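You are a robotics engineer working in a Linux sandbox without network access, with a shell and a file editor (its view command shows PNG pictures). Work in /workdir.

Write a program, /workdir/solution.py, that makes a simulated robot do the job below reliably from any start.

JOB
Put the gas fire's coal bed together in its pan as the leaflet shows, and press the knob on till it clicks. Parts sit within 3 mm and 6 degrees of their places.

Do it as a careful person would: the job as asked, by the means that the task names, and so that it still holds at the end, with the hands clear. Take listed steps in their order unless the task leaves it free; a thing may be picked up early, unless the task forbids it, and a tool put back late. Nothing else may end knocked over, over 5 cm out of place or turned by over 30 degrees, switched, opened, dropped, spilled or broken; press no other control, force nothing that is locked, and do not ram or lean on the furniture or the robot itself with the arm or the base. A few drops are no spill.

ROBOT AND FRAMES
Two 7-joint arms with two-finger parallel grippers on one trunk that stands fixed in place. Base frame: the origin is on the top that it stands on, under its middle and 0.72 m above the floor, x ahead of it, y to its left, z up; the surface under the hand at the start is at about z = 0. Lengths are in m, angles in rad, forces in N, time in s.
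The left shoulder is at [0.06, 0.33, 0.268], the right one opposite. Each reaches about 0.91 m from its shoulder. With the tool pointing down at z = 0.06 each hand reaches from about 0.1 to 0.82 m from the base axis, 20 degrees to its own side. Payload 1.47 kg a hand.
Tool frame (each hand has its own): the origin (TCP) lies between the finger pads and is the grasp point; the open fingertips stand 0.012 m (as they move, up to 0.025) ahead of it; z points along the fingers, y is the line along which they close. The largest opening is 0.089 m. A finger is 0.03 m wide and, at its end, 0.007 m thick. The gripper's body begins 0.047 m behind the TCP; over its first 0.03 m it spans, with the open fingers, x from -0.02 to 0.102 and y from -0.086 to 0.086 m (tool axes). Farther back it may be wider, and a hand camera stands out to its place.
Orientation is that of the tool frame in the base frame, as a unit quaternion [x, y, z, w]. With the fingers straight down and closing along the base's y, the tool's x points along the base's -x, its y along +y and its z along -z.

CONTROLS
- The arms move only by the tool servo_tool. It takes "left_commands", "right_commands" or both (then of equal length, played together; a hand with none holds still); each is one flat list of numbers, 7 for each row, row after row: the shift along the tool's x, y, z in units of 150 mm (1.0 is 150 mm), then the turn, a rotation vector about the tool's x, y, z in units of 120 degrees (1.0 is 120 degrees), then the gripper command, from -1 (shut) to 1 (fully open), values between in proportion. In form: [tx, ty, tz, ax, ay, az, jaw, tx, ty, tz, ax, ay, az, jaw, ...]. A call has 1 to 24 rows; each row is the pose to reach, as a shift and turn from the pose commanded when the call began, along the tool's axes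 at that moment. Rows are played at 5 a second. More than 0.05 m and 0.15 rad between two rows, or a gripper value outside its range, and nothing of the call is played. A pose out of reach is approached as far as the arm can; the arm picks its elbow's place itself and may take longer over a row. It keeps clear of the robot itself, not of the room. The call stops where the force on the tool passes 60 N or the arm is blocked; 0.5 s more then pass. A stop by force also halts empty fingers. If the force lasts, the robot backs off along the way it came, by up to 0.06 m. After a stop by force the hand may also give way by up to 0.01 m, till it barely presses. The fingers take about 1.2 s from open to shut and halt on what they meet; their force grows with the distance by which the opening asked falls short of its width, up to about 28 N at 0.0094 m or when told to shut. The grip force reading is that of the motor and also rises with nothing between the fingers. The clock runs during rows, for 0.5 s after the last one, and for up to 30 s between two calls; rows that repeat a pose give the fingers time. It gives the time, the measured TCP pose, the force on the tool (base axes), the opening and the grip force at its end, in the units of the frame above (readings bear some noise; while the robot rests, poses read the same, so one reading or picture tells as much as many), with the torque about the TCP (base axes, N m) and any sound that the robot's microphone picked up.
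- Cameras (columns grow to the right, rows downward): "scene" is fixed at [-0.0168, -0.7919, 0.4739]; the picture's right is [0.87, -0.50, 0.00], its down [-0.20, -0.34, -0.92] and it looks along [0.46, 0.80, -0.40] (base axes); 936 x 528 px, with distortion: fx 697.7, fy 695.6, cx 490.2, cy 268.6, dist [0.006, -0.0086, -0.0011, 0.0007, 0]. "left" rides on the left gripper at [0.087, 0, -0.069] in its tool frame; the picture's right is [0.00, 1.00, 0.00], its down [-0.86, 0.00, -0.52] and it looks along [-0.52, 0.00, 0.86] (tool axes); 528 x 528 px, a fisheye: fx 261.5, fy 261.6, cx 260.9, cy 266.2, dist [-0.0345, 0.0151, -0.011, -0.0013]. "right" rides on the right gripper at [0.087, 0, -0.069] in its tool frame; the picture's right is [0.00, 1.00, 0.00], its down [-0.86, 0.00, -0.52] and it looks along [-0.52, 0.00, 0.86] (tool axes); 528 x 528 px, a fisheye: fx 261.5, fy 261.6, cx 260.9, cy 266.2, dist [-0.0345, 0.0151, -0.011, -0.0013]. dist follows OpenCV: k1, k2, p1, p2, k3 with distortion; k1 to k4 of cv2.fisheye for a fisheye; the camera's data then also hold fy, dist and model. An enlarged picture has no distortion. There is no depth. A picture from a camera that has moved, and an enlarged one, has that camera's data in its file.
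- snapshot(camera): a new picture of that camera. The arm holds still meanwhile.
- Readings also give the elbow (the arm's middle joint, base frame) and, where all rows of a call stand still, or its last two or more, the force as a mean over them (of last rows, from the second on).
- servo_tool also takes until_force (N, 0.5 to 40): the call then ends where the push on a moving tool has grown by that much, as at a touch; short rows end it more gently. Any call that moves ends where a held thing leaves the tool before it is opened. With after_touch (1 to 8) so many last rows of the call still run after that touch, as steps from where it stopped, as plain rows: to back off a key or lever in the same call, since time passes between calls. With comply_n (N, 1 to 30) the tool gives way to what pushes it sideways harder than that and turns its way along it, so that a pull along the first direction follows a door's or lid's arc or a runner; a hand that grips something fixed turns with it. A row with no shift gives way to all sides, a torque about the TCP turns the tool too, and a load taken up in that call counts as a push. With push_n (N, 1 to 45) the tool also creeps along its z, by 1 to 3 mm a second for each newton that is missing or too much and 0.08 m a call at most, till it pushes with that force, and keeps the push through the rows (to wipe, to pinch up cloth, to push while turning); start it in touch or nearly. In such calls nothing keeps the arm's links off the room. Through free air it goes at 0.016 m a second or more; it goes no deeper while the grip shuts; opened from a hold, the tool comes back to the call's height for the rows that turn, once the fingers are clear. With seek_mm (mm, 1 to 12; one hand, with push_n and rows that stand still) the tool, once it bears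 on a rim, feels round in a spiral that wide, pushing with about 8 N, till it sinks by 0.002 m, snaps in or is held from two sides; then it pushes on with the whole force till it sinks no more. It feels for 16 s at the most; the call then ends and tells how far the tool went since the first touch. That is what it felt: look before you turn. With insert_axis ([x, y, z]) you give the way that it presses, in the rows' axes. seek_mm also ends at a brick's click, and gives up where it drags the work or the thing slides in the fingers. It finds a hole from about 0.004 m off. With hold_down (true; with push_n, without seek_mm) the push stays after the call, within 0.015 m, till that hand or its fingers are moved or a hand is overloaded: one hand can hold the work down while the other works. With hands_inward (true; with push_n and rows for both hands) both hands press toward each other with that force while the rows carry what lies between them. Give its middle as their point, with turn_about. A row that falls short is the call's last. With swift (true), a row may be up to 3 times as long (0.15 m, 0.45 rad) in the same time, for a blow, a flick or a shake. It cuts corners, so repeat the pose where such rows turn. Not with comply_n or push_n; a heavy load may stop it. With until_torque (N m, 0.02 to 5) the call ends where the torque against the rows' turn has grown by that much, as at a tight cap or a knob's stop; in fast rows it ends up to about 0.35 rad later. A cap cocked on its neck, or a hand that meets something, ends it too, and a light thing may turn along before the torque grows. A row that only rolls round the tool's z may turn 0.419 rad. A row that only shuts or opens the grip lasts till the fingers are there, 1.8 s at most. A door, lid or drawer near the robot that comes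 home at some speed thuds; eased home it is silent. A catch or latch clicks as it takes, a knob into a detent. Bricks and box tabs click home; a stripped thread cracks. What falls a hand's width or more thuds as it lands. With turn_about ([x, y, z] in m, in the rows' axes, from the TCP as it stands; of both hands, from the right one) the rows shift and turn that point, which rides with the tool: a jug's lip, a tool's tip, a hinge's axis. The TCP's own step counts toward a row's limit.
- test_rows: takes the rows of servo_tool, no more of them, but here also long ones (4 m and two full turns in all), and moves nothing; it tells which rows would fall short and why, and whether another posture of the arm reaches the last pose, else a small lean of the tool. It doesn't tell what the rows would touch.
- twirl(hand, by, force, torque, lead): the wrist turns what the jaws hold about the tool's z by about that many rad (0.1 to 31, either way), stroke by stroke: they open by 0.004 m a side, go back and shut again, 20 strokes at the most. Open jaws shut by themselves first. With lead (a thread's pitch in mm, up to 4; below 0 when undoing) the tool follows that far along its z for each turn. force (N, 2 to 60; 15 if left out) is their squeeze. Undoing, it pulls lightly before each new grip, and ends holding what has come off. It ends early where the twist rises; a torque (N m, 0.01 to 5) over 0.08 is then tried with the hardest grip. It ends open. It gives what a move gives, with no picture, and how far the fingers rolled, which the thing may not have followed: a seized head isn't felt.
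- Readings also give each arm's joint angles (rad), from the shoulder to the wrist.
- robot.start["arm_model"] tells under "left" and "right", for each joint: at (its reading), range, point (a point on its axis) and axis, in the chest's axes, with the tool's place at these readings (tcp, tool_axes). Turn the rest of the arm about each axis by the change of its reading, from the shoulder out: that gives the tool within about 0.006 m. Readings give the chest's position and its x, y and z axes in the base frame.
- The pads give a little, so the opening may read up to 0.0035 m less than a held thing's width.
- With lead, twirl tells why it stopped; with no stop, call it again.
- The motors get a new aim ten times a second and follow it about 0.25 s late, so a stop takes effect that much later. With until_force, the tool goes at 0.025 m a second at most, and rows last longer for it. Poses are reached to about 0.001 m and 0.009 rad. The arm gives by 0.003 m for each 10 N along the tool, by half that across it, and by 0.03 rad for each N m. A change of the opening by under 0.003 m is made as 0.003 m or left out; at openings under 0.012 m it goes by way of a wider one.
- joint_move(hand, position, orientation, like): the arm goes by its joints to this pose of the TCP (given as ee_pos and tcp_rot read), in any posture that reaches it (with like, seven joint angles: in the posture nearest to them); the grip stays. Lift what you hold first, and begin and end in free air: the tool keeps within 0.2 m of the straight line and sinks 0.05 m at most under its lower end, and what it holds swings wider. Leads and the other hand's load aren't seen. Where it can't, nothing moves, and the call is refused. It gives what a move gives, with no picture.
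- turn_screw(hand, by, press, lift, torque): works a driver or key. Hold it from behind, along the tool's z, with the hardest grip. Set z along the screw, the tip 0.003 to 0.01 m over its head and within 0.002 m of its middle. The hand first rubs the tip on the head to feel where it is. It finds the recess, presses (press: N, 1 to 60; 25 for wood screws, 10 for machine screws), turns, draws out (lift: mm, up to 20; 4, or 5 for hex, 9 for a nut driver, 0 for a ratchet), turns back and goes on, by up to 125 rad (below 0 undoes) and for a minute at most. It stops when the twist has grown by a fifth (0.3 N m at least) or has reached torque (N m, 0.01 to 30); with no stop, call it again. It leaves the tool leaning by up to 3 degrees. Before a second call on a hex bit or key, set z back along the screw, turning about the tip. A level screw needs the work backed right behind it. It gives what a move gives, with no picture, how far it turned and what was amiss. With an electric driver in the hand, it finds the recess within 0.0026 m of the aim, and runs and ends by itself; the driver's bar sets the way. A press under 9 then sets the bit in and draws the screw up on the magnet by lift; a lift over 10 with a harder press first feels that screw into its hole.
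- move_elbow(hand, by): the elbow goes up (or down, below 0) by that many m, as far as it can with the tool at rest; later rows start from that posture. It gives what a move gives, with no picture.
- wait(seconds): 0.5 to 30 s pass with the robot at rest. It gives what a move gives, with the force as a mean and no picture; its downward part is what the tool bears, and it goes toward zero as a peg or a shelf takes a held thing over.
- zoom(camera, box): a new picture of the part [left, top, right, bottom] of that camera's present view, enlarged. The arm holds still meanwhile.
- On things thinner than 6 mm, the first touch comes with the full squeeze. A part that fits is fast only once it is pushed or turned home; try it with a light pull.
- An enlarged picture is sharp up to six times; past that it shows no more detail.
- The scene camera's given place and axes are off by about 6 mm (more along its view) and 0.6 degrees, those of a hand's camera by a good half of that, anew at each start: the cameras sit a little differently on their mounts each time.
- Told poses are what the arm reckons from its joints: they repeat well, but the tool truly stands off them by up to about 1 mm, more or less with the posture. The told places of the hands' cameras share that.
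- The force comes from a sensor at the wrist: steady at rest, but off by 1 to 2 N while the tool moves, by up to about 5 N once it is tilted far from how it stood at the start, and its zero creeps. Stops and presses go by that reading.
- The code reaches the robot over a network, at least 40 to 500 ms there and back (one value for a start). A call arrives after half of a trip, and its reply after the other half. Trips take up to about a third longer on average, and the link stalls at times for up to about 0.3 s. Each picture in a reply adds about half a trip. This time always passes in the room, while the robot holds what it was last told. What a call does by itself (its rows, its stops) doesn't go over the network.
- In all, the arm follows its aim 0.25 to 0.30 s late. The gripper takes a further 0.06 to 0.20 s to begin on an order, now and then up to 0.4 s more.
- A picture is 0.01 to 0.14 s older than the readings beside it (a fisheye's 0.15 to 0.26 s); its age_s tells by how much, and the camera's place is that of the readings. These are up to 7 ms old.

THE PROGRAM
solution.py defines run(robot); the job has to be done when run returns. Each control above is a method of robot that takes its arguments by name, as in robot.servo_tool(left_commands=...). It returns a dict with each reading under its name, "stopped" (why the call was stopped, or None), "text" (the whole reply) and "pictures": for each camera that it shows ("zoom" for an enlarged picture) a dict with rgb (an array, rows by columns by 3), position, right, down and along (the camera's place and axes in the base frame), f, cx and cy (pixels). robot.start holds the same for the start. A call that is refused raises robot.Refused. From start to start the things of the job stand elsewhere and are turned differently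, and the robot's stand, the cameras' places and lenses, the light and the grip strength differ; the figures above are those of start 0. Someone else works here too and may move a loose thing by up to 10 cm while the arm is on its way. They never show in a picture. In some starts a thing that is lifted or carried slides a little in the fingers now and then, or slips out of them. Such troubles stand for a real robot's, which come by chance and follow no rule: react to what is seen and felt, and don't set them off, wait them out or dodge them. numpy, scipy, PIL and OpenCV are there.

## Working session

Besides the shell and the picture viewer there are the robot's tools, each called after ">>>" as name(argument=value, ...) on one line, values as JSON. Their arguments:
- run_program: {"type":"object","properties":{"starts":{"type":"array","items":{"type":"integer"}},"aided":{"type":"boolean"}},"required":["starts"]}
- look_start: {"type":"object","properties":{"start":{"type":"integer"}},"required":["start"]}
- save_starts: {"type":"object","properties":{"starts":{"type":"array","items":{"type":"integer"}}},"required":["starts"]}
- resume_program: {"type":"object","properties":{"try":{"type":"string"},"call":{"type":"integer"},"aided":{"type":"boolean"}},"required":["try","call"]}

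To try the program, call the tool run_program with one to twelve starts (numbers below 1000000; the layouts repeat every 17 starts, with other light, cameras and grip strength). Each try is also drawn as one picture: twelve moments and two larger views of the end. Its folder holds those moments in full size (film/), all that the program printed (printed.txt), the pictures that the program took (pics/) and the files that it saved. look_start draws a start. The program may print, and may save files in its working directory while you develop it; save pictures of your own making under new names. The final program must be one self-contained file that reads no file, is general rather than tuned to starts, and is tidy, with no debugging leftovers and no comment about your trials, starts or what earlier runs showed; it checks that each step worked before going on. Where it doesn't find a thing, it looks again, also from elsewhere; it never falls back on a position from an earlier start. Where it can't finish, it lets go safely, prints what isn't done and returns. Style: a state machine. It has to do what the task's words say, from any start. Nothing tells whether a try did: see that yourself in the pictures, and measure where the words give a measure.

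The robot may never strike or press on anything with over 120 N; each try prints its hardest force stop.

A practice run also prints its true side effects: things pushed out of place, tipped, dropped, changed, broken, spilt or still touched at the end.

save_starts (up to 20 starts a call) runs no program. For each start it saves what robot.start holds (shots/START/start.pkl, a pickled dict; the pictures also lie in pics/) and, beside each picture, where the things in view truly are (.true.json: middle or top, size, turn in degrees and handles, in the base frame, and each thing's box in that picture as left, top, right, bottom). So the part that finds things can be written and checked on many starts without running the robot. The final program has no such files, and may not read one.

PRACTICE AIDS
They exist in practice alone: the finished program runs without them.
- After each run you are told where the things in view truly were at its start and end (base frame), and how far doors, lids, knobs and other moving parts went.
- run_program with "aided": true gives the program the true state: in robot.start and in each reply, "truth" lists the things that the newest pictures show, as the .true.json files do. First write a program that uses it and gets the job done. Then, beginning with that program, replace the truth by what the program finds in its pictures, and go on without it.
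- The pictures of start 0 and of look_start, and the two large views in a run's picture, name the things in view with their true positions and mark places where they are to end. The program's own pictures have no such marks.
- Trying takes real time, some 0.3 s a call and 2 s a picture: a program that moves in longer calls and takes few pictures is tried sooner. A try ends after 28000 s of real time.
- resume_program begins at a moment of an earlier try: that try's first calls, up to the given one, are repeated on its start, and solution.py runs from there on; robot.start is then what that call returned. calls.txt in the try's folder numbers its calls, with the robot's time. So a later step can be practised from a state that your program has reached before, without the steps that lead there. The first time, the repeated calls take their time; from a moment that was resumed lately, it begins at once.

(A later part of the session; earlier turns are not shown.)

>>> run_program(starts=[81001,81002,81003,81004,81005,81006,81007,81008,81009,81010,81011,81012])

```text
start 81001: the program ran to its end; ended at 889 s after 537 calls; force stops 0; side effects: none; picture: runs/049_start81001/film.png
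truly, at the start (base frame, m): burner pan middle [0.347, 0.287, 0.019], turned -85.0 degrees; burner plaque middle [0.259, 0.529, 0.003], turned 3.0 degrees; coal support middle [0.358, 0.668, 0.015], turned 5.0 degrees; moulded coal middle [0.545, 0.064, 0.011], turned -105.0 degrees; moulded coal middle [0.564, -0.015, 0.011], turned -30.0 degrees; moulded coal middle [0.537, -0.113, 0.011], turned 91.0 degrees; side cheek middle [0.15, -0.052, 0.048], turned -55.0 degrees; side cheek middle [0.184, -0.101, 0.048], turned -55.0 degrees; brass fret middle [0.412, -0.059, 0.035], turned -86.0 degrees; valve knob middle [0.155, 0.34, 0.001], turned -180.0 degrees; fret stand middle [0.412, -0.059, 0.001], turned -86.0 degrees; verandah post middle [0.369, 0.888, 0.069], turned -88.0 degrees; short pine tree middle [0.444, 0.877, 0.066], turned -88.0 degrees; fretwork beam middle [0.301, 0.956, 0.02], turned -88.0 degrees; verandah post middle [0.366, 0.958, 0.069], turned -88.0 degrees; cheek rack middle [0.167, -0.077, 0.001], turned -55.0 degrees
truly, at the end (base frame, m): burner pan middle [0.347, 0.287, 0.019], turned -85.0 degrees; burner plaque middle [0.331, 0.255, 0.027], turned -85.0 degrees; coal support middle [0.392, 0.26, 0.039], turned -85.0 degrees; moulded coal middle [0.391, 0.261, 0.077], turned -85.0 degrees; moulded coal middle [0.385, 0.325, 0.077], turned -85.0 degrees; moulded coal middle [0.398, 0.195, 0.077], turned -84.0 degrees; side cheek middle [0.377, 0.137, 0.058], turned -85.0 degrees; side cheek middle [0.354, 0.379, 0.058], turned -85.0 degrees; brass fret middle [0.284, 0.251, 0.045], turned -85.0 degrees; valve knob middle [0.288, 0.43, 0.045], turned -175.0 degrees; cedar slat middle [0.356, -0.584, 0.067], turned -88.0 degrees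; cedar slat middle [0.401, -0.582, 0.067], turned -88.0 degrees; cedar slat middle [0.446, -0.58, 0.067], turned -88.0 degrees; cedar slat middle [0.491, -0.578, 0.067], turned -88.0 degrees; slat rack middle [0.446, -0.58, 0.004], turned -88.0 degrees; cedar slat middle [0.536, -0.576, 0.067], turned -88.0 degrees
The coal bed is laid and the knob has clicked on.

start 81002: the program ran to its end; ended at 764 s after 497 calls; force stops 0; side effects: none; picture: runs/049_start81002/film.png
truly, at the start (base frame, m): burner pan middle [0.426, 0.06, 0.028], turned -87.0 degrees; burner plaque middle [0.305, 0.298, 0.012], turned -10.0 degrees; coal support middle [0.278, 0.416, 0.024], turned -21.0 degrees; moulded coal middle [0.523, -0.199, 0.02], turned -96.0 degrees; moulded coal middle [0.469, -0.266, 0.02], turned -24.0 degrees; moulded coal middle [0.566, -0.329, 0.02], turned 48.0 degrees; side cheek middle [0.259, -0.352, 0.057], turned -101.0 degrees; side cheek middle [0.248, -0.411, 0.057], turned -101.0 degrees; brass fret middle [0.387, -0.271, 0.044], turned -95.0 degrees; valve knob middle [0.229, 0.164, 0.01], turned 153.0 degrees; fret stand middle [0.387, -0.271, 0.01], turned -95.0 degrees; gas fire leaflet middle [0.646, 0.042, 0.132], turned -94.0 degrees; cheek rack middle [0.253, -0.381, 0.01], turned -101.0 degrees
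truly, at the end (base frame, m): burner pan middle [0.426, 0.06, 0.028], turned -87.0 degrees; burner plaque middle [0.41, 0.029, 0.036], turned -87.0 degrees; coal support middle [0.469, 0.033, 0.048], turned -87.0 degrees; moulded coal middle [0.466, 0.096, 0.086], turned -87.0 degrees; moulded coal middle [0.468, 0.033, 0.086], turned -88.0 degrees; moulded coal middle [0.472, -0.03, 0.086], turned -87.0 degrees; side cheek middle [0.437, 0.153, 0.067], turned -87.0 degrees; side cheek middle [0.45, -0.09, 0.067], turned -87.0 degrees; brass fret middle [0.361, 0.026, 0.054], turned -87.0 degrees; valve knob middle [0.373, 0.205, 0.054], turned -155.0 degrees; cedar slat middle [0.274, -0.803, 0.076], turned -94.0 degrees; verandah post middle [0.452, 0.658, 0.078], turned -94.0 degrees; cedar slat middle [0.319, -0.807, 0.076], turned -94.0 degrees; cedar slat middle [0.364, -0.81, 0.076], turned -94.0 degrees; verandah post middle [0.457, 0.727, 0.078], turned -94.0 degrees; cheek rack middle [0.253, -0.381, 0.01], turned -101.0 degrees
The brass fret seems to have shifted in the fingers.
The brass fret seems to have shifted in the fingers.
The brass fret seems to have shifted in the fingers.
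The brass fret seems to have shifted in the fingers.
The moulded coal seems to have shifted in the fingers.
The coal bed is laid and the knob has clicked on.

start 81003: the program ran to its end; ended at 769 s after 483 calls; force stops 0; side effects: none; picture: runs/049_start81003/film.png
truly, at the start (base frame, m): burner pan middle [0.347, 0.107, 0.025], turned -91.0 degrees; burner plaque middle [0.283, 0.363, 0.009], turned 2.0 degrees; coal support middle [0.356, 0.472, 0.021], turned 3.0 degrees; moulded coal middle [0.478, -0.109, 0.017], turned -103.0 degrees; moulded coal middle [0.575, -0.159, 0.017], turned -49.0 degrees; moulded coal middle [0.473, -0.313, 0.017], turned 83.0 degrees; side cheek middle [0.313, -0.384, 0.054], turned -87.0 degrees; side cheek middle [0.316, -0.444, 0.054], turned -87.0 degrees; brass fret middle [0.359, -0.214, 0.041], turned -94.0 degrees; valve knob middle [0.212, 0.231, 0.007], turned -177.0 degrees; gas fire leaflet middle [0.608, 0.158, 0.129], turned -94.0 degrees; fret stand middle [0.359, -0.214, 0.007], turned -94.0 degrees; cheek rack middle [0.315, -0.414, 0.007], turned -87.0 degrees
truly, at the end (base frame, m): burner pan middle [0.347, 0.107, 0.025], turned -91.0 degrees; burner plaque middle [0.329, 0.076, 0.033], turned -91.0 degrees; coal support middle [0.388, 0.077, 0.045], turned -91.0 degrees; moulded coal middle [0.389, 0.078, 0.083], turned -94.0 degrees; moulded coal middle [0.387, 0.013, 0.083], turned -90.0 degrees; moulded coal middle [0.389, 0.141, 0.083], turned -90.0 degrees; side cheek middle [0.364, 0.198, 0.064], turned -91.0 degrees; side cheek middle [0.362, -0.045, 0.064], turned -91.0 degrees; brass fret middle [0.28, 0.077, 0.051], turned -91.0 degrees; valve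 knob middle [0.303, 0.255, 0.051], turned -148.0 degrees; cedar slat middle [0.256, -0.775, 0.073], turned -93.0 degrees; cedar slat middle [0.301, -0.777, 0.073], turned -93.0 degrees; verandah post middle [0.41, 0.689, 0.075], turned -93.0 degrees; cedar slat middle [0.346, -0.78, 0.073], turned -93.0 degrees; cedar slat middle [0.391, -0.782, 0.073], turned -93.0 degrees; verandah post middle [0.414, 0.759, 0.075], turned -93.0 degrees
The moulded coal seems to have shifted in the fingers.
The moulded coal seems to have shifted in the fingers.
The coal bed is laid and the knob has clicked on.

start 81004: the program ran to its end; ended at 712 s after 425 calls; force stops 0; side effects: none; picture: runs/049_start81004/film.png
truly, at the start (base frame, m): burner pan middle [0.38, 0.289, 0.02], turned -97.0 degrees; burner plaque middle [0.28, 0.535, 0.004], turned -4.0 degrees; coal support middle [0.304, 0.664, 0.016], turned 35.0 degrees; moulded coal middle [0.497, 0.058, 0.013], turned -83.0 degrees; moulded coal middle [0.501, -0.008, 0.013], turned 2.0 degrees; moulded coal middle [0.506, -0.098, 0.013], turned 81.0 degrees; side cheek middle [0.209, -0.028, 0.049], turned -120.0 degrees; side cheek middle [0.179, -0.08, 0.049], turned -120.0 degrees; brass fret middle [0.379, -0.07, 0.036], turned -90.0 degrees; valve knob middle [0.217, 0.306, 0.002], turned -140.0 degrees; fret stand middle [0.379, -0.07, 0.002], turned -90.0 degrees; gas fire leaflet middle [0.624, 0.332, 0.124], turned -90.0 degrees; cheek rack middle [0.194, -0.054, 0.002], turned -120.0 degrees
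truly, at the end (base frame, m): burner pan middle [0.38, 0.289, 0.02], turned -97.0 degrees; burner plaque middle [0.359, 0.261, 0.028], turned -97.0 degrees; coal support middle [0.418, 0.254, 0.04], turned -97.0 degrees; moulded coal middle [0.418, 0.255, 0.079], turned -96.0 degrees; moulded coal middle [0.425, 0.317, 0.079], turned -96.0 degrees; moulded coal middle [0.41, 0.19, 0.079], turned -98.0 degrees; side cheek middle [0.407, 0.378, 0.059], turned -97.0 degrees; side cheek middle [0.378, 0.135, 0.059], turned -97.0 degrees; brass fret middle [0.31, 0.267, 0.046], turned -97.0 degrees; valve knob middle [0.352, 0.441, 0.046], turned 10.0 degrees; cedar slat middle [0.323, -0.584, 0.068], turned -90.0 degrees; cedar slat middle [0.368, -0.584, 0.068], turned -90.0 degrees; cedar slat middle [0.413, -0.584, 0.068], turned -90.0 degrees; cedar slat middle [0.458, -0.584, 0.068], turned -90.0 degrees; slat rack middle [0.413, -0.584, 0.005], turned -90.0 degrees; cedar slat middle [0.503, -0.584, 0.068], turned -90.0 degrees
The brass fret seems to have shifted in the fingers.
The coal bed is laid and the knob has clicked on.

start 81005: the program ran to its end; ended at 1276 s after 715 calls; force stops 0; side effects: none; picture: runs/049_start81005/film.png
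truly, at the start (base frame, m): burner pan middle [0.352, 0.175, 0.029], turned -90.0 degrees; burner plaque middle [0.28, 0.391, 0.013], turned 5.0 degrees; coal support middle [0.326, 0.517, 0.025], turned 1.0 degrees; moulded coal middle [0.554, 0.003, 0.021], turned -82.0 degrees; moulded coal middle [0.515, -0.075, 0.021], turned 14.0 degrees; moulded coal middle [0.612, -0.206, 0.021], turned 86.0 degrees; side cheek middle [0.28, -0.318, 0.058], turned -66.0 degrees; side cheek middle [0.304, -0.373, 0.058], turned -66.0 degrees; brass fret middle [0.405, -0.153, 0.044], turned -83.0 degrees; valve knob middle [0.161, 0.267, 0.011], turned -156.0 degrees; gas fire leaflet middle [0.576, 0.269, 0.132], turned -81.0 degrees; fret stand middle [0.405, -0.153, 0.011], turned -83.0 degrees; cheek rack middle [0.292, -0.346, 0.011], turned -66.0 degrees
truly, at the end (base frame, m): burner pan middle [0.352, 0.175, 0.029], turned -90.0 degrees; burner plaque middle [0.334, 0.145, 0.037], turned -90.0 degrees; coal support middle [0.394, 0.145, 0.049], turned -90.0 degrees; moulded coal middle [0.394, 0.082, 0.087], turned -89.0 degrees; moulded coal middle [0.395, 0.146, 0.087], turned -89.0 degrees; moulded coal middle [0.395, 0.208, 0.087], turned -89.0 degrees; side cheek middle [0.369, 0.267, 0.068], turned -91.0 degrees; side cheek middle [0.367, 0.023, 0.068], turned -90.0 degrees; brass fret middle [0.286, 0.145, 0.054], turned -91.0 degrees; valve knob middle [0.308, 0.323, 0.055], turned -11.0 degrees; verandah post middle [0.282, 0.758, 0.079], turned -82.0 degrees; cedar slat middle [0.4, -0.709, 0.076], turned -82.0 degrees; cedar slat middle [0.445, -0.703, 0.076], turned -82.0 degrees; fretwork beam middle [0.208, 0.819, 0.03], turned -82.0 degrees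; cedar slat middle [0.489, -0.698, 0.076], turned -82.0 degrees; cheek rack middle [0.292, -0.346, 0.011], turned -66.0 degrees
The valve knob has slipped out of the fingers.
The valve knob is not seen where it was; looking for it.
The coal support is not seen where it was; looking for it.
The brass fret seems to have shifted in the fingers.
The moulded coal seems to have shifted in the fingers.
The valve knob has slipped out of the fingers.
The valve knob is not seen where it was; looking for it.
The coal bed is laid and the knob has clicked on.

start 81006: the program ran to its end; ended at 928 s after 538 calls; force stops 0; side effects: none; picture: runs/049_start81006/film.png
truly, at the start (base frame, m): burner pan middle [0.394, 0.24, 0.021], turned -96.0 degrees; burner plaque middle [0.462, 0.488, 0.005], turned -4.0 degrees; coal support middle [0.416, 0.583, 0.017], turned -17.0 degrees; moulded coal middle [0.486, -0.014, 0.013], turned -101.0 degrees; moulded coal middle [0.464, -0.09, 0.013], turned -9.0 degrees; moulded coal middle [0.474, -0.184, 0.013], turned 65.0 degrees; side cheek middle [0.161, -0.084, 0.05], turned -122.0 degrees; side cheek middle [0.129, -0.135, 0.05], turned -122.0 degrees; brass fret middle [0.387, -0.089, 0.036], turned -100.0 degrees; valve knob middle [0.197, 0.348, 0.003], turned 150.0 degrees; gas fire leaflet middle [0.66, 0.131, 0.124], turned -100.0 degrees; fret stand middle [0.387, -0.089, 0.003], turned -100.0 degrees
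truly, at the end (base frame, m): burner pan middle [0.394, 0.24, 0.021], turned -96.0 degrees; burner plaque middle [0.373, 0.213, 0.029], turned -96.0 degrees; coal support middle [0.432, 0.207, 0.041], turned -96.0 degrees; moulded coal middle [0.426, 0.144, 0.079], turned -97.0 degrees; moulded coal middle [0.432, 0.208, 0.079], turned -95.0 degrees; moulded coal middle [0.438, 0.27, 0.079], turned -94.0 degrees; side cheek middle [0.419, 0.33, 0.06], turned -96.0 degrees; side cheek middle [0.395, 0.087, 0.06], turned -96.0 degrees; brass fret middle [0.325, 0.217, 0.046], turned -96.0 degrees; valve knob middle [0.364, 0.392, 0.047], turned 149.0 degrees; cedar slat middle [0.237, -0.618, 0.069], turned -99.0 degrees; cedar slat middle [0.281, -0.625, 0.069], turned -99.0 degrees; cedar slat middle [0.326, -0.632, 0.069], turned -99.0 degrees; cedar slat middle [0.37, -0.639, 0.069], turned -99.0 degrees; cedar slat middle [0.415, -0.646, 0.069], turned -99.0 degrees; slat rack middle [0.326, -0.632, 0.006], turned -99.0 degrees
The brass fret seems to have shifted in the fingers.
The brass fret seems to have shifted in the fingers.
The brass fret seems to have shifted in the fingers.
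The moulded coal is not seen where it was; looking for it.
The coal bed is laid and the knob has clicked on.

start 81007: the program ran to its end; ended at 1013 s after 583 calls; force stops 0; side effects: none; picture: runs/049_start81007/film.png
truly, at the start (base frame, m): burner pan middle [0.371, 0.121, 0.021], turned -81.0 degrees; burner plaque middle [0.297, 0.357, 0.005], turned 21.0 degrees; coal support middle [0.243, 0.451, 0.017], turned 13.0 degrees; moulded coal middle [0.552, -0.107, 0.013], turned -82.0 degrees; moulded coal middle [0.513, -0.193, 0.013], turned -4.0 degrees; moulded coal middle [0.57, -0.259, 0.013], turned 26.0 degrees; side cheek middle [0.251, -0.376, 0.05], turned -62.0 degrees; side cheek middle [0.279, -0.429, 0.05], turned -62.0 degrees; brass fret middle [0.43, -0.232, 0.036], turned -79.0 degrees; valve knob middle [0.198, 0.258, 0.003], turned -148.0 degrees; gas fire leaflet middle [0.591, 0.162, 0.124], turned -89.0 degrees; fret stand middle [0.43, -0.232, 0.003], turned -79.0 degrees; cheek rack middle [0.265, -0.403, 0.003], turned -62.0 degrees
truly, at the end (base frame, m): burner pan middle [0.371, 0.121, 0.021], turned -81.0 degrees; burner plaque middle [0.358, 0.089, 0.029], turned -81.0 degrees; coal support middle [0.417, 0.098, 0.041], turned -81.0 degrees; moulded coal middle [0.407, 0.161, 0.079], turned -82.0 degrees; moulded coal middle [0.416, 0.097, 0.079], turned -80.0 degrees; moulded coal middle [0.426, 0.036, 0.079], turned -81.0 degrees; side cheek middle [0.373, 0.214, 0.06], turned -81.0 degrees; side cheek middle [0.41, -0.027, 0.06], turned -82.0 degrees; brass fret middle [0.31, 0.081, 0.046], turned -81.0 degrees; valve knob middle [0.304, 0.261, 0.047], turned 151.0 degrees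; verandah post middle [0.32, 0.712, 0.071], turned -83.0 degrees; short pine tree middle [0.397, 0.706, 0.067], turned -83.0 degrees; cedar slat middle [0.433, -0.756, 0.069], turned -83.0 degrees; cheek rack middle [0.265, -0.403, 0.003], turned -62.0 degrees; post rack middle [0.321, 0.782, 0.005], turned -83.0 degrees; cedar slat middle [0.478, -0.75, 0.069], turned -83.0 degrees
The burner plaque seems to have shifted in the fingers.
The coal support seems to have shifted in the fingers.
The coal bed is laid and the knob has clicked on.

start 81008: the program ran to its end; ended at 1045 s after 544 calls; force stops 0; side effects: none; picture: runs/049_start81008/film.png
truly, at the start (base frame, m): burner pan middle [0.336, 0.118, 0.024], turned -97.0 degrees; burner plaque middle [0.326, 0.341, 0.008], turned -7.0 degrees; coal support middle [0.216, 0.455, 0.02], turned 6.0 degrees; moulded coal middle [0.481, -0.138, 0.016], turned -84.0 degrees; moulded coal middle [0.501, -0.218, 0.016], turned -1.0 degrees; moulded coal middle [0.517, -0.32, 0.016], turned 34.0 degrees; side cheek middle [0.204, -0.36, 0.053], turned -113.0 degrees; side cheek middle [0.18, -0.415, 0.053], turned -113.0 degrees; brass fret middle [0.343, -0.238, 0.04], turned -100.0 degrees; valve knob middle [0.214, 0.267, 0.006], turned -169.0 degrees; gas fire leaflet middle [0.598, 0.126, 0.128], turned -89.0 degrees; fret stand middle [0.343, -0.238, 0.006], turned -100.0 degrees; cheek rack middle [0.192, -0.388, 0.006], turned -113.0 degrees
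truly, at the end (base frame, m): burner pan middle [0.336, 0.118, 0.024], turned -97.0 degrees; burner plaque middle [0.314, 0.09, 0.032], turned -97.0 degrees; coal support middle [0.373, 0.083, 0.044], turned -97.0 degrees; moulded coal middle [0.373, 0.083, 0.082], turned -99.0 degrees; moulded coal middle [0.38, 0.147, 0.082], turned -97.0 degrees; moulded coal middle [0.365, 0.021, 0.082], turned -97.0 degrees; side cheek middle [0.363, 0.207, 0.063], turned -98.0 degrees; side cheek middle [0.332, -0.035, 0.063], turned -97.0 degrees; brass fret middle [0.266, 0.097, 0.05], turned -97.0 degrees; valve knob middle [0.31, 0.271, 0.05], turned -175.0 degrees; cedar slat middle [0.217, -0.756, 0.072], turned -96.0 degrees; cedar slat middle [0.262, -0.76, 0.072], turned -96.0 degrees; cedar slat middle [0.306, -0.765, 0.072], turned -96.0 degrees; cedar slat middle [0.351, -0.769, 0.072], turned -96.0 degrees; verandah post middle [0.439, 0.699, 0.074], turned -96.0 degrees; cedar slat middle [0.396, -0.774, 0.072], turned -96.0 degrees
The side cheek seems to have shifted in the fingers.
The side cheek seems to have shifted in the fingers.
The coal bed is laid and the knob has clicked on.

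start 81009: the program ran to its end; ended at 1023 s after 542 calls; force stops 0; side effects: none; picture: runs/049_start81009/film.png
truly, at the start (base frame, m): burner pan middle [0.441, 0.219, 0.025], turned -98.0 degrees; burner plaque middle [0.335, 0.487, 0.009], turned -11.0 degrees; coal support middle [0.449, 0.573, 0.021], turned -23.0 degrees; moulded coal middle [0.46, -0.018, 0.017], turned -100.0 degrees; moulded coal middle [0.455, -0.082, 0.017], turned -8.0 degrees; moulded coal middle [0.596, -0.106, 0.017], turned 44.0 degrees; side cheek middle [0.172, -0.07, 0.054], turned -84.0 degrees; side cheek middle [0.178, -0.13, 0.054], turned -84.0 degrees; brass fret middle [0.371, -0.114, 0.041], turned -98.0 degrees; valve knob middle [0.264, 0.323, 0.007], turned 137.0 degrees; fret stand middle [0.371, -0.114, 0.007], turned -98.0 degrees; gas fire leaflet middle [0.661, 0.227, 0.129], turned -97.0 degrees; cheek rack middle [0.175, -0.1, 0.007], turned -84.0 degrees
truly, at the end (base frame, m): burner pan middle [0.441, 0.219, 0.025], turned -98.0 degrees; burner plaque middle [0.419, 0.191, 0.033], turned -98.0 degrees; coal support middle [0.478, 0.183, 0.045], turned -99.0 degrees; moulded coal middle [0.478, 0.184, 0.083], turned -97.0 degrees; moulded coal middle [0.488, 0.247, 0.083], turned -99.0 degrees; moulded coal middle [0.469, 0.12, 0.083], turned -103.0 degrees; side cheek middle [0.47, 0.307, 0.064], turned -98.0 degrees; side cheek middle [0.434, 0.066, 0.064], turned -99.0 degrees; brass fret middle [0.371, 0.199, 0.051], turned -99.0 degrees; valve knob middle [0.418, 0.372, 0.051], turned 104.0 degrees; cedar slat middle [0.224, -0.643, 0.073], turned -99.0 degrees; cedar slat middle [0.269, -0.65, 0.073],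 turned -99.0 degrees; cedar slat middle [0.313, -0.657, 0.073], turned -99.0 degrees; cedar slat middle [0.358, -0.664, 0.073], turned -99.0 degrees; cedar slat middle [0.402, -0.67, 0.073], turned -99.0 degrees; slat rack middle [0.313, -0.657, 0.01], turned -99.0 degrees
The burner plaque is not seen where it was; looking for it.
The moulded coal seems to have shifted in the fingers.
The coal bed is laid and the knob has clicked on.

start 81010: the program ran to its end; ended at 874 s after 534 calls; force stops 0; side effects: none; picture: runs/049_start81010/film.png
truly, at the start (base frame, m): burner pan middle [0.426, -0.137, 0.02], turned -89.0 degrees; burner plaque middle [0.312, 0.112, 0.004], turned -9.0 degrees; coal support middle [0.253, 0.221, 0.016], turned -22.0 degrees; moulded coal middle [0.536, -0.374, 0.012], turned -83.0 degrees; moulded coal middle [0.465, -0.432, 0.012], turned -6.0 degrees; moulded coal middle [0.484, -0.534, 0.012], turned 27.0 degrees; side cheek middle [0.226, -0.52, 0.049], turned -86.0 degrees; side cheek middle [0.231, -0.58, 0.049], turned -86.0 degrees; brass fret middle [0.366, -0.482, 0.035], turned -96.0 degrees; valve knob middle [0.219, 0.0, 0.002], turned -167.0 degrees; gas fire leaflet middle [0.647, -0.104, 0.123], turned -94.0 degrees; fret stand middle [0.366, -0.482, 0.002], turned -96.0 degrees; cheek rack middle [0.228, -0.55, 0.002], turned -86.0 degrees
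truly, at the end (base frame, m): burner pan middle [0.426, -0.137, 0.02], turned -89.0 degrees; burner plaque middle [0.409, -0.168, 0.028], turned -89.0 degrees; coal support middle [0.469, -0.167, 0.04], turned -89.0 degrees; moulded coal middle [0.469, -0.167, 0.078], turned -90.0 degrees; moulded coal middle [0.468, -0.103, 0.078], turned -88.0 degrees; moulded coal middle [0.47, -0.23, 0.078], turned -89.0 degrees; side cheek middle [0.441, -0.046, 0.059], turned -89.0 degrees; side cheek middle [0.445, -0.289, 0.059], turned -89.0 degrees; brass fret middle [0.361, -0.169, 0.045], turned -89.0 degrees; valve knob middle [0.379, 0.01, 0.046], turned 167.0 degrees; cheek rack middle [0.228, -0.55, 0.002], turned -86.0 degrees; fretwork beam middle [0.382, 0.542, 0.021], turned -94.0 degrees; verandah post middle [0.447, 0.538, 0.07], turned -94.0 degrees; verandah post middle [0.443, 0.468, 0.07], turned -94.0 degrees; fret stand middle [0.366, -0.482, 0.002], turned -96.0 degrees; post rack middle [0.457, 0.537, 0.004], turned -94.0 degrees
The coal bed is laid and the knob has clicked on.

start 81011: the program ran to its end; ended at 889 s after 464 calls; force stops 0; side effects: none; picture: runs/049_start81011/film.png
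truly, at the start (base frame, m): burner pan middle [0.37, 0.088, 0.022], turned -96.0 degrees; burner plaque middle [0.344, 0.308, 0.006], turned -3.0 degrees; coal support middle [0.242, 0.411, 0.018], turned 18.0 degrees; moulded coal middle [0.535, -0.18, 0.015], turned -111.0 degrees; moulded coal middle [0.456, -0.177, 0.015], turned -13.0 degrees; moulded coal middle [0.463, -0.274, 0.015], turned 23.0 degrees; side cheek middle [0.235, -0.418, 0.051], turned -118.0 degrees; side cheek middle [0.206, -0.471, 0.051], turned -118.0 degrees; brass fret middle [0.373, -0.275, 0.038], turned -90.0 degrees; valve knob middle [0.133, 0.161, 0.004], turned 169.0 degrees; fret stand middle [0.373, -0.275, 0.004], turned -90.0 degrees; gas fire leaflet middle [0.64, 0.08, 0.126], turned -92.0 degrees; cheek rack middle [0.221, -0.444, 0.004], turned -118.0 degrees
truly, at the end (base frame, m): burner pan middle [0.369, 0.088, 0.022], turned -96.0 degrees; burner plaque middle [0.349, 0.06, 0.03], turned -96.0 degrees; coal support middle [0.409, 0.055, 0.042], turned -96.0 degrees; moulded coal middle [0.416, 0.118, 0.081], turned -99.0 degrees; moulded coal middle [0.41, 0.055, 0.081], turned -96.0 degrees; moulded coal middle [0.403, -0.009, 0.081], turned -96.0 degrees; side cheek middle [0.394, 0.178, 0.061], turned -96.0 degrees; side cheek middle [0.371, -0.064, 0.061], turned -96.0 degrees; brass fret middle [0.3, 0.065, 0.048], turned -96.0 degrees; valve knob middle [0.339, 0.24, 0.048], turned 131.0 degrees; verandah post middle [0.418, 0.66, 0.072], turned -92.0 degrees; cedar slat middle [0.294, -0.806, 0.07], turned -92.0 degrees; cheek rack middle [0.221, -0.444, 0.004], turned -118.0 degrees; verandah post middle [0.421, 0.73, 0.072], turned -92.0 degrees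; fretwork beam middle [0.356, 0.732, 0.023], turned -92.0 degrees; cedar slat middle [0.339, -0.808, 0.07], turned -92.0 degrees
The moulded coal seems to have shifted in the fingers.
The coal bed is laid and the knob has clicked on.

start 81012: the program ran to its end; ended at 866 s after 478 calls; force stops 0; side effects: none; picture: runs/049_start81012/film.png
truly, at the start (base frame, m): burner pan middle [0.355, 0.042, 0.029], turned -96.0 degrees; burner plaque middle [0.344, 0.278, 0.013], turned -6.0 degrees; coal support middle [0.371, 0.398, 0.025], turned -4.0 degrees; moulded coal middle [0.459, -0.227, 0.021], turned -98.0 degrees; moulded coal middle [0.543, -0.255, 0.021], turned -61.0 degrees; moulded coal middle [0.47, -0.412, 0.021], turned 70.0 degrees; side cheek middle [0.188, -0.396, 0.058], turned -101.0 degrees; side cheek middle [0.176, -0.455, 0.058], turned -101.0 degrees; brass fret middle [0.357, -0.278, 0.044], turned -96.0 degrees; valve knob middle [0.169, 0.119, 0.011], turned 143.0 degrees; cedar slat middle [0.262, -0.829, 0.076], turned -97.0 degrees; cedar slat middle [0.306, -0.835, 0.076], turned -97.0 degrees; cedar slat middle [0.217, -0.824, 0.076], turned -97.0 degrees; gas fire leaflet middle [0.605, 0.027, 0.132], turned -89.0 degrees; cedar slat middle [0.351, -0.841, 0.076], turned -97.0 degrees; cedar slat middle [0.396, -0.846, 0.076], turned -97.0 degrees
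truly, at the end (base frame, m): burner pan middle [0.355, 0.042, 0.029], turned -96.0 degrees; burner plaque middle [0.334, 0.014, 0.037], turned -96.0 degrees; coal support middle [0.394, 0.007, 0.049], turned -96.0 degrees; moulded coal middle [0.393, 0.007, 0.087], turned -95.0 degrees; moulded coal middle [0.386, -0.057, 0.087], turned -96.0 degrees; moulded coal middle [0.4, 0.071, 0.087], turned -96.0 degrees; side cheek middle [0.38, 0.132, 0.068], turned -96.0 degrees; side cheek middle [0.355, -0.111, 0.068], turned -96.0 degrees; brass fret middle [0.286, 0.019, 0.054], turned -96.0 degrees; valve knob middle [0.325, 0.194, 0.055], turned -159.0 degrees; cedar slat middle [0.217, -0.824, 0.076], turned -97.0 degrees; cedar slat middle [0.262, -0.829, 0.076], turned -97.0 degrees; cheek rack middle [0.182, -0.426, 0.011], turned -101.0 degrees; verandah post middle [0.475, 0.625, 0.079], turned -97.0 degrees; cedar slat middle [0.306, -0.835, 0.076], turned -97.0 degrees; fretwork beam middle [0.42, 0.703, 0.03], turned -97.0 degrees
The side cheek seems to have shifted in the fingers.
The valve knob seems to have shifted in the fingers.
The coal bed is laid and the knob has clicked on.
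```

```bash
cd /workdir && cmp solution.py final_049.py && echo same && cat meas.py && cat > m049.txt <<'EOF'
81001|347 287 19 -85|331 255 27 -85|392 260 39 -85|391 261 77 -85|385 325 77 -85|398 195 77 -84|377 137 58 -85|354 379 58 -85|284 251 45 -85|288 430 45 0
81002|426 60 28 -87|410 29 36 -87|469 33 48 -87|466 96 86 -87|468 33 86 -88|472 -30 86 -87|437 153 67 -87|450 -90 67 -87|361 26 54 -87|373 205 54 0
81003|347 107 25 -91|329 76 33 -91|388 77 45 -91|389 78 83 -94|387 13 83 -90|389 141 83 -90|364 198 64 -91|362 -45 64 -91|280 77 51 -91|303 255 51 0
81004|380 289 20 -97|359 261 28 -97|418 254 40 -97|418 255 79 -96|425 317 79 -96|410 190 79 -98|407 378 59 -97|378 135 59 -97|310 267 46 -97|352 441 46 0
81005|352 175 29 -90|334 145 37 -90|394 145 49 -90|394 82 87 -89|395 146 87 -89|395 208 87 -89|369 267 68 -91|367 23 68 -90|286 145 54 -91|308 323 55 0
81006|394 240 21 -96|373 213 29 -96|432 207 41 -96|426 144 79 -97|432 208 79 -95|438 270 79 -94|419 330 60 -96|395 87 60 -96|325 217 46 -96|364 392 47 0
81007|371 121 21 -81|358 89 29 -81|417 98 41 -81|407 161 79 -82|416 97 79 -80|426 36 79 -81|373 214 60 -81|410 -27 60 -82|310 81 46 -81|304 261 47 0
81008|336 118 24 -97|314 90 32 -97|373 83 44 -97|373 83 82 -99|380 147 82 -97|365 21 82 -97|363 207 63 -98|332 -35 63 -97|266 97 50 -97|310 271 50 0
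81009|441 219 25 -98|419 191 33 -98|478 183 45 -99|478 184 83 -97|488 247 83 -99|469 120 83 -103|470 307 64 -98|434 66 64 -99|371 199 51 -99|418 372 51 0
81010|426 -137 20 -89|409 -168 28 -89|469 -167 40 -89|469 -167 78 -90|468 -103 78 -88|470 -230 78 -89|441 -46 59 -89|445 -289 59 -89|361 -169 45 -89|379 10 46 0
81011|369 88 22 -96|349 60 30 -96|409 55 42 -96|416 118 81 -99|410 55 81 -96|403 -9 81 -96|394 178 61 -96|371 -64 61 -96|300 65 48 -96|339 240 48 0
81012|355 42 29 -96|334 14 37 -96|394 7 49 -96|393 7 87 -95|386 -57 87 -96|400 71 87 -96|380 132 68 -96|355 -111 68 -96|286 19 54 -96|325 194 55 0
EOF
python meas.py < m049.txt; ls; ls tries/049* 2>/dev/null | head -50
```

```text
same
import numpy as np,sys
S={'P':[(0,-17.5,8)],'S':[(0,42.5,20)],'C':[(x,42.5,58.3) for x in(-64,0,64)],'K':[(x,16,39) for x in(-122,122)],'F':[(0,-66.5,25.5)],'N':[(-178,-45,26)]}
for line in sys.stdin:
    n,*r=line.split('|'); r=[np.array(x.split(),float) for x in r]; pan=r[0]
    parts=list(zip('PSCCCKKFN',r[1:]))
    def offs(a):
        R=np.array([[np.cos(a),np.sin(a)],[-np.sin(a),np.cos(a)]]); out=[]
        for k,p in parts:
            q=np.r_[R@(p[:2]-pan[:2])-(30,0),p[2]-pan[2]]; out.append(min(np.linalg.norm(q-s) for s in S[k]))
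        return np.array(out)
    o=offs(np.radians(pan[3]))
    print(n,'worst %.1f mm (%s)'%(o.max(),parts[o.argmax()][0]),'worst turn %d'%max(abs(p[3]-pan[3]) for k,p in parts if k!='N'),'knob z',parts[-1][1][2]-pan[2])
81001 worst 2.1 mm (C) worst turn 1 knob z 26.0
81002 worst 2.2 mm (C) worst turn 1 knob z 26.0
81003 worst 1.8 mm (N) worst turn 3 knob z 26.0
81004 worst 1.6 mm (C) worst turn 1 knob z 26.0
81005 worst 1.2 mm (C) worst turn 1 knob z 26.0
81006 worst 2.6 mm (C) worst turn 2 knob z 26.0
81007 worst 2.1 mm (C) worst turn 1 knob z 26.0
81008 worst 2.4 mm (C) worst turn 2 knob z 26.0
81009 worst 1.7 mm (K) worst turn 5 knob z 26.0
81010 worst 1.4 mm (K) worst turn 1 knob z 26.0
81011 worst 2.4 mm (C) worst turn 3 knob z 26.0
81012 worst 1.8 mm (C) worst turn 1 knob z 26.0
aided1.py
b1.txt
b2.txt
bench.py
beyond0.pkl
beyond1.pkl
body1.py
body2.py
body3.py
build.sh
cal1.pkl
cal1.py
cal2.py
cal3.py
cal4.py
cal5.py
coal1.py
coal2.py
coal3.py
coal4.py
coal5.py
coal_22.pkl
coal_23.pkl
coal_24.pkl
coal_25.pkl
coal_26.pkl
coal_27.pkl
coal_28.pkl
coal_29.pkl
coal_30.pkl
coal_31.pkl
coal_32.pkl
coal_33.pkl
coal_34.pkl
coal_35.pkl
coal_36.pkl
coal_37.pkl
coal_38.pkl
coal_39.pkl
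coal_40.pkl
coal_41.pkl
coal_42.pkl
coal_43.pkl
coalposes.pkl
coalsil.pkl
coalv_25.pkl
coalv_26.pkl
coalv_27.pkl
coalv_28.pkl
coalv_29.pkl
coalv_30.pkl
coalv_31.pkl
coalv_32.pkl
coalv_33.pkl
col.py
dev.py
dev.txt
devlog.py
drop.py
ed.py
exp1.py
exp2.py
exp3.py
exp_coal.py
exp_head.py
explib.py
final.py
final_042.py
final_045.py
final_046.py
final_049.py
fing.py
inj.py
layouts.pkl
leaf1.py
leafrel.pkl
lf
lf0.txt
lf1.txt
lfsum.py
lint.py
lsheet.py
m049.txt
meas.py
mkresume.py
mont.py
mountR.pkl
mounts.pkl
new.txt
old.txt
paints.pkl
pics
plan_dev.py
raw.py
reach.py
rel.pkl
rep.py
runs
s70010.pkl
s70010_0.pkl
s70010_1.pkl
s70010_2.pkl
sheet.py
shots
solution.py
src
src_v1
src_v2
src_v3
src_v4
src_v5
src_v6
src_v7
src_v8
start0
stock.py
t1.py
t10.py
t11.py
t12.py
t13.py
t14.py
t15.py
t16.py
t17.py
t18.py
t19.py
t2.py
t20.py
t21.py
t22.py
t23.py
t24.py
t25.py
t26.py
t27.py
t28.py
t29.py
t3.py
t30.py
t31.py
t32.py
t33.py
t34.py
t35.py
t36.py
t37.py
t38.py
t39.py
t4.py
t40.py
t41.py
t42.py
t43.py
t44.py
t45.py
t46.py
t47.py
t48.py
t49.py
t5.py
t50.py
t51.py
t52.py
t53.py
t54.py
t55.py
t56.py
t57.py
t58.py
t59.py
t6.py
t60.py
t61.py
t62.py
t63.py
t64.py
t65.py
t66.py
t67.py
t68.py
t69.py
t7.py
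t70.py
t71.py
t72.py
t73.py
t8.py
t9.py
tab.py
v
```

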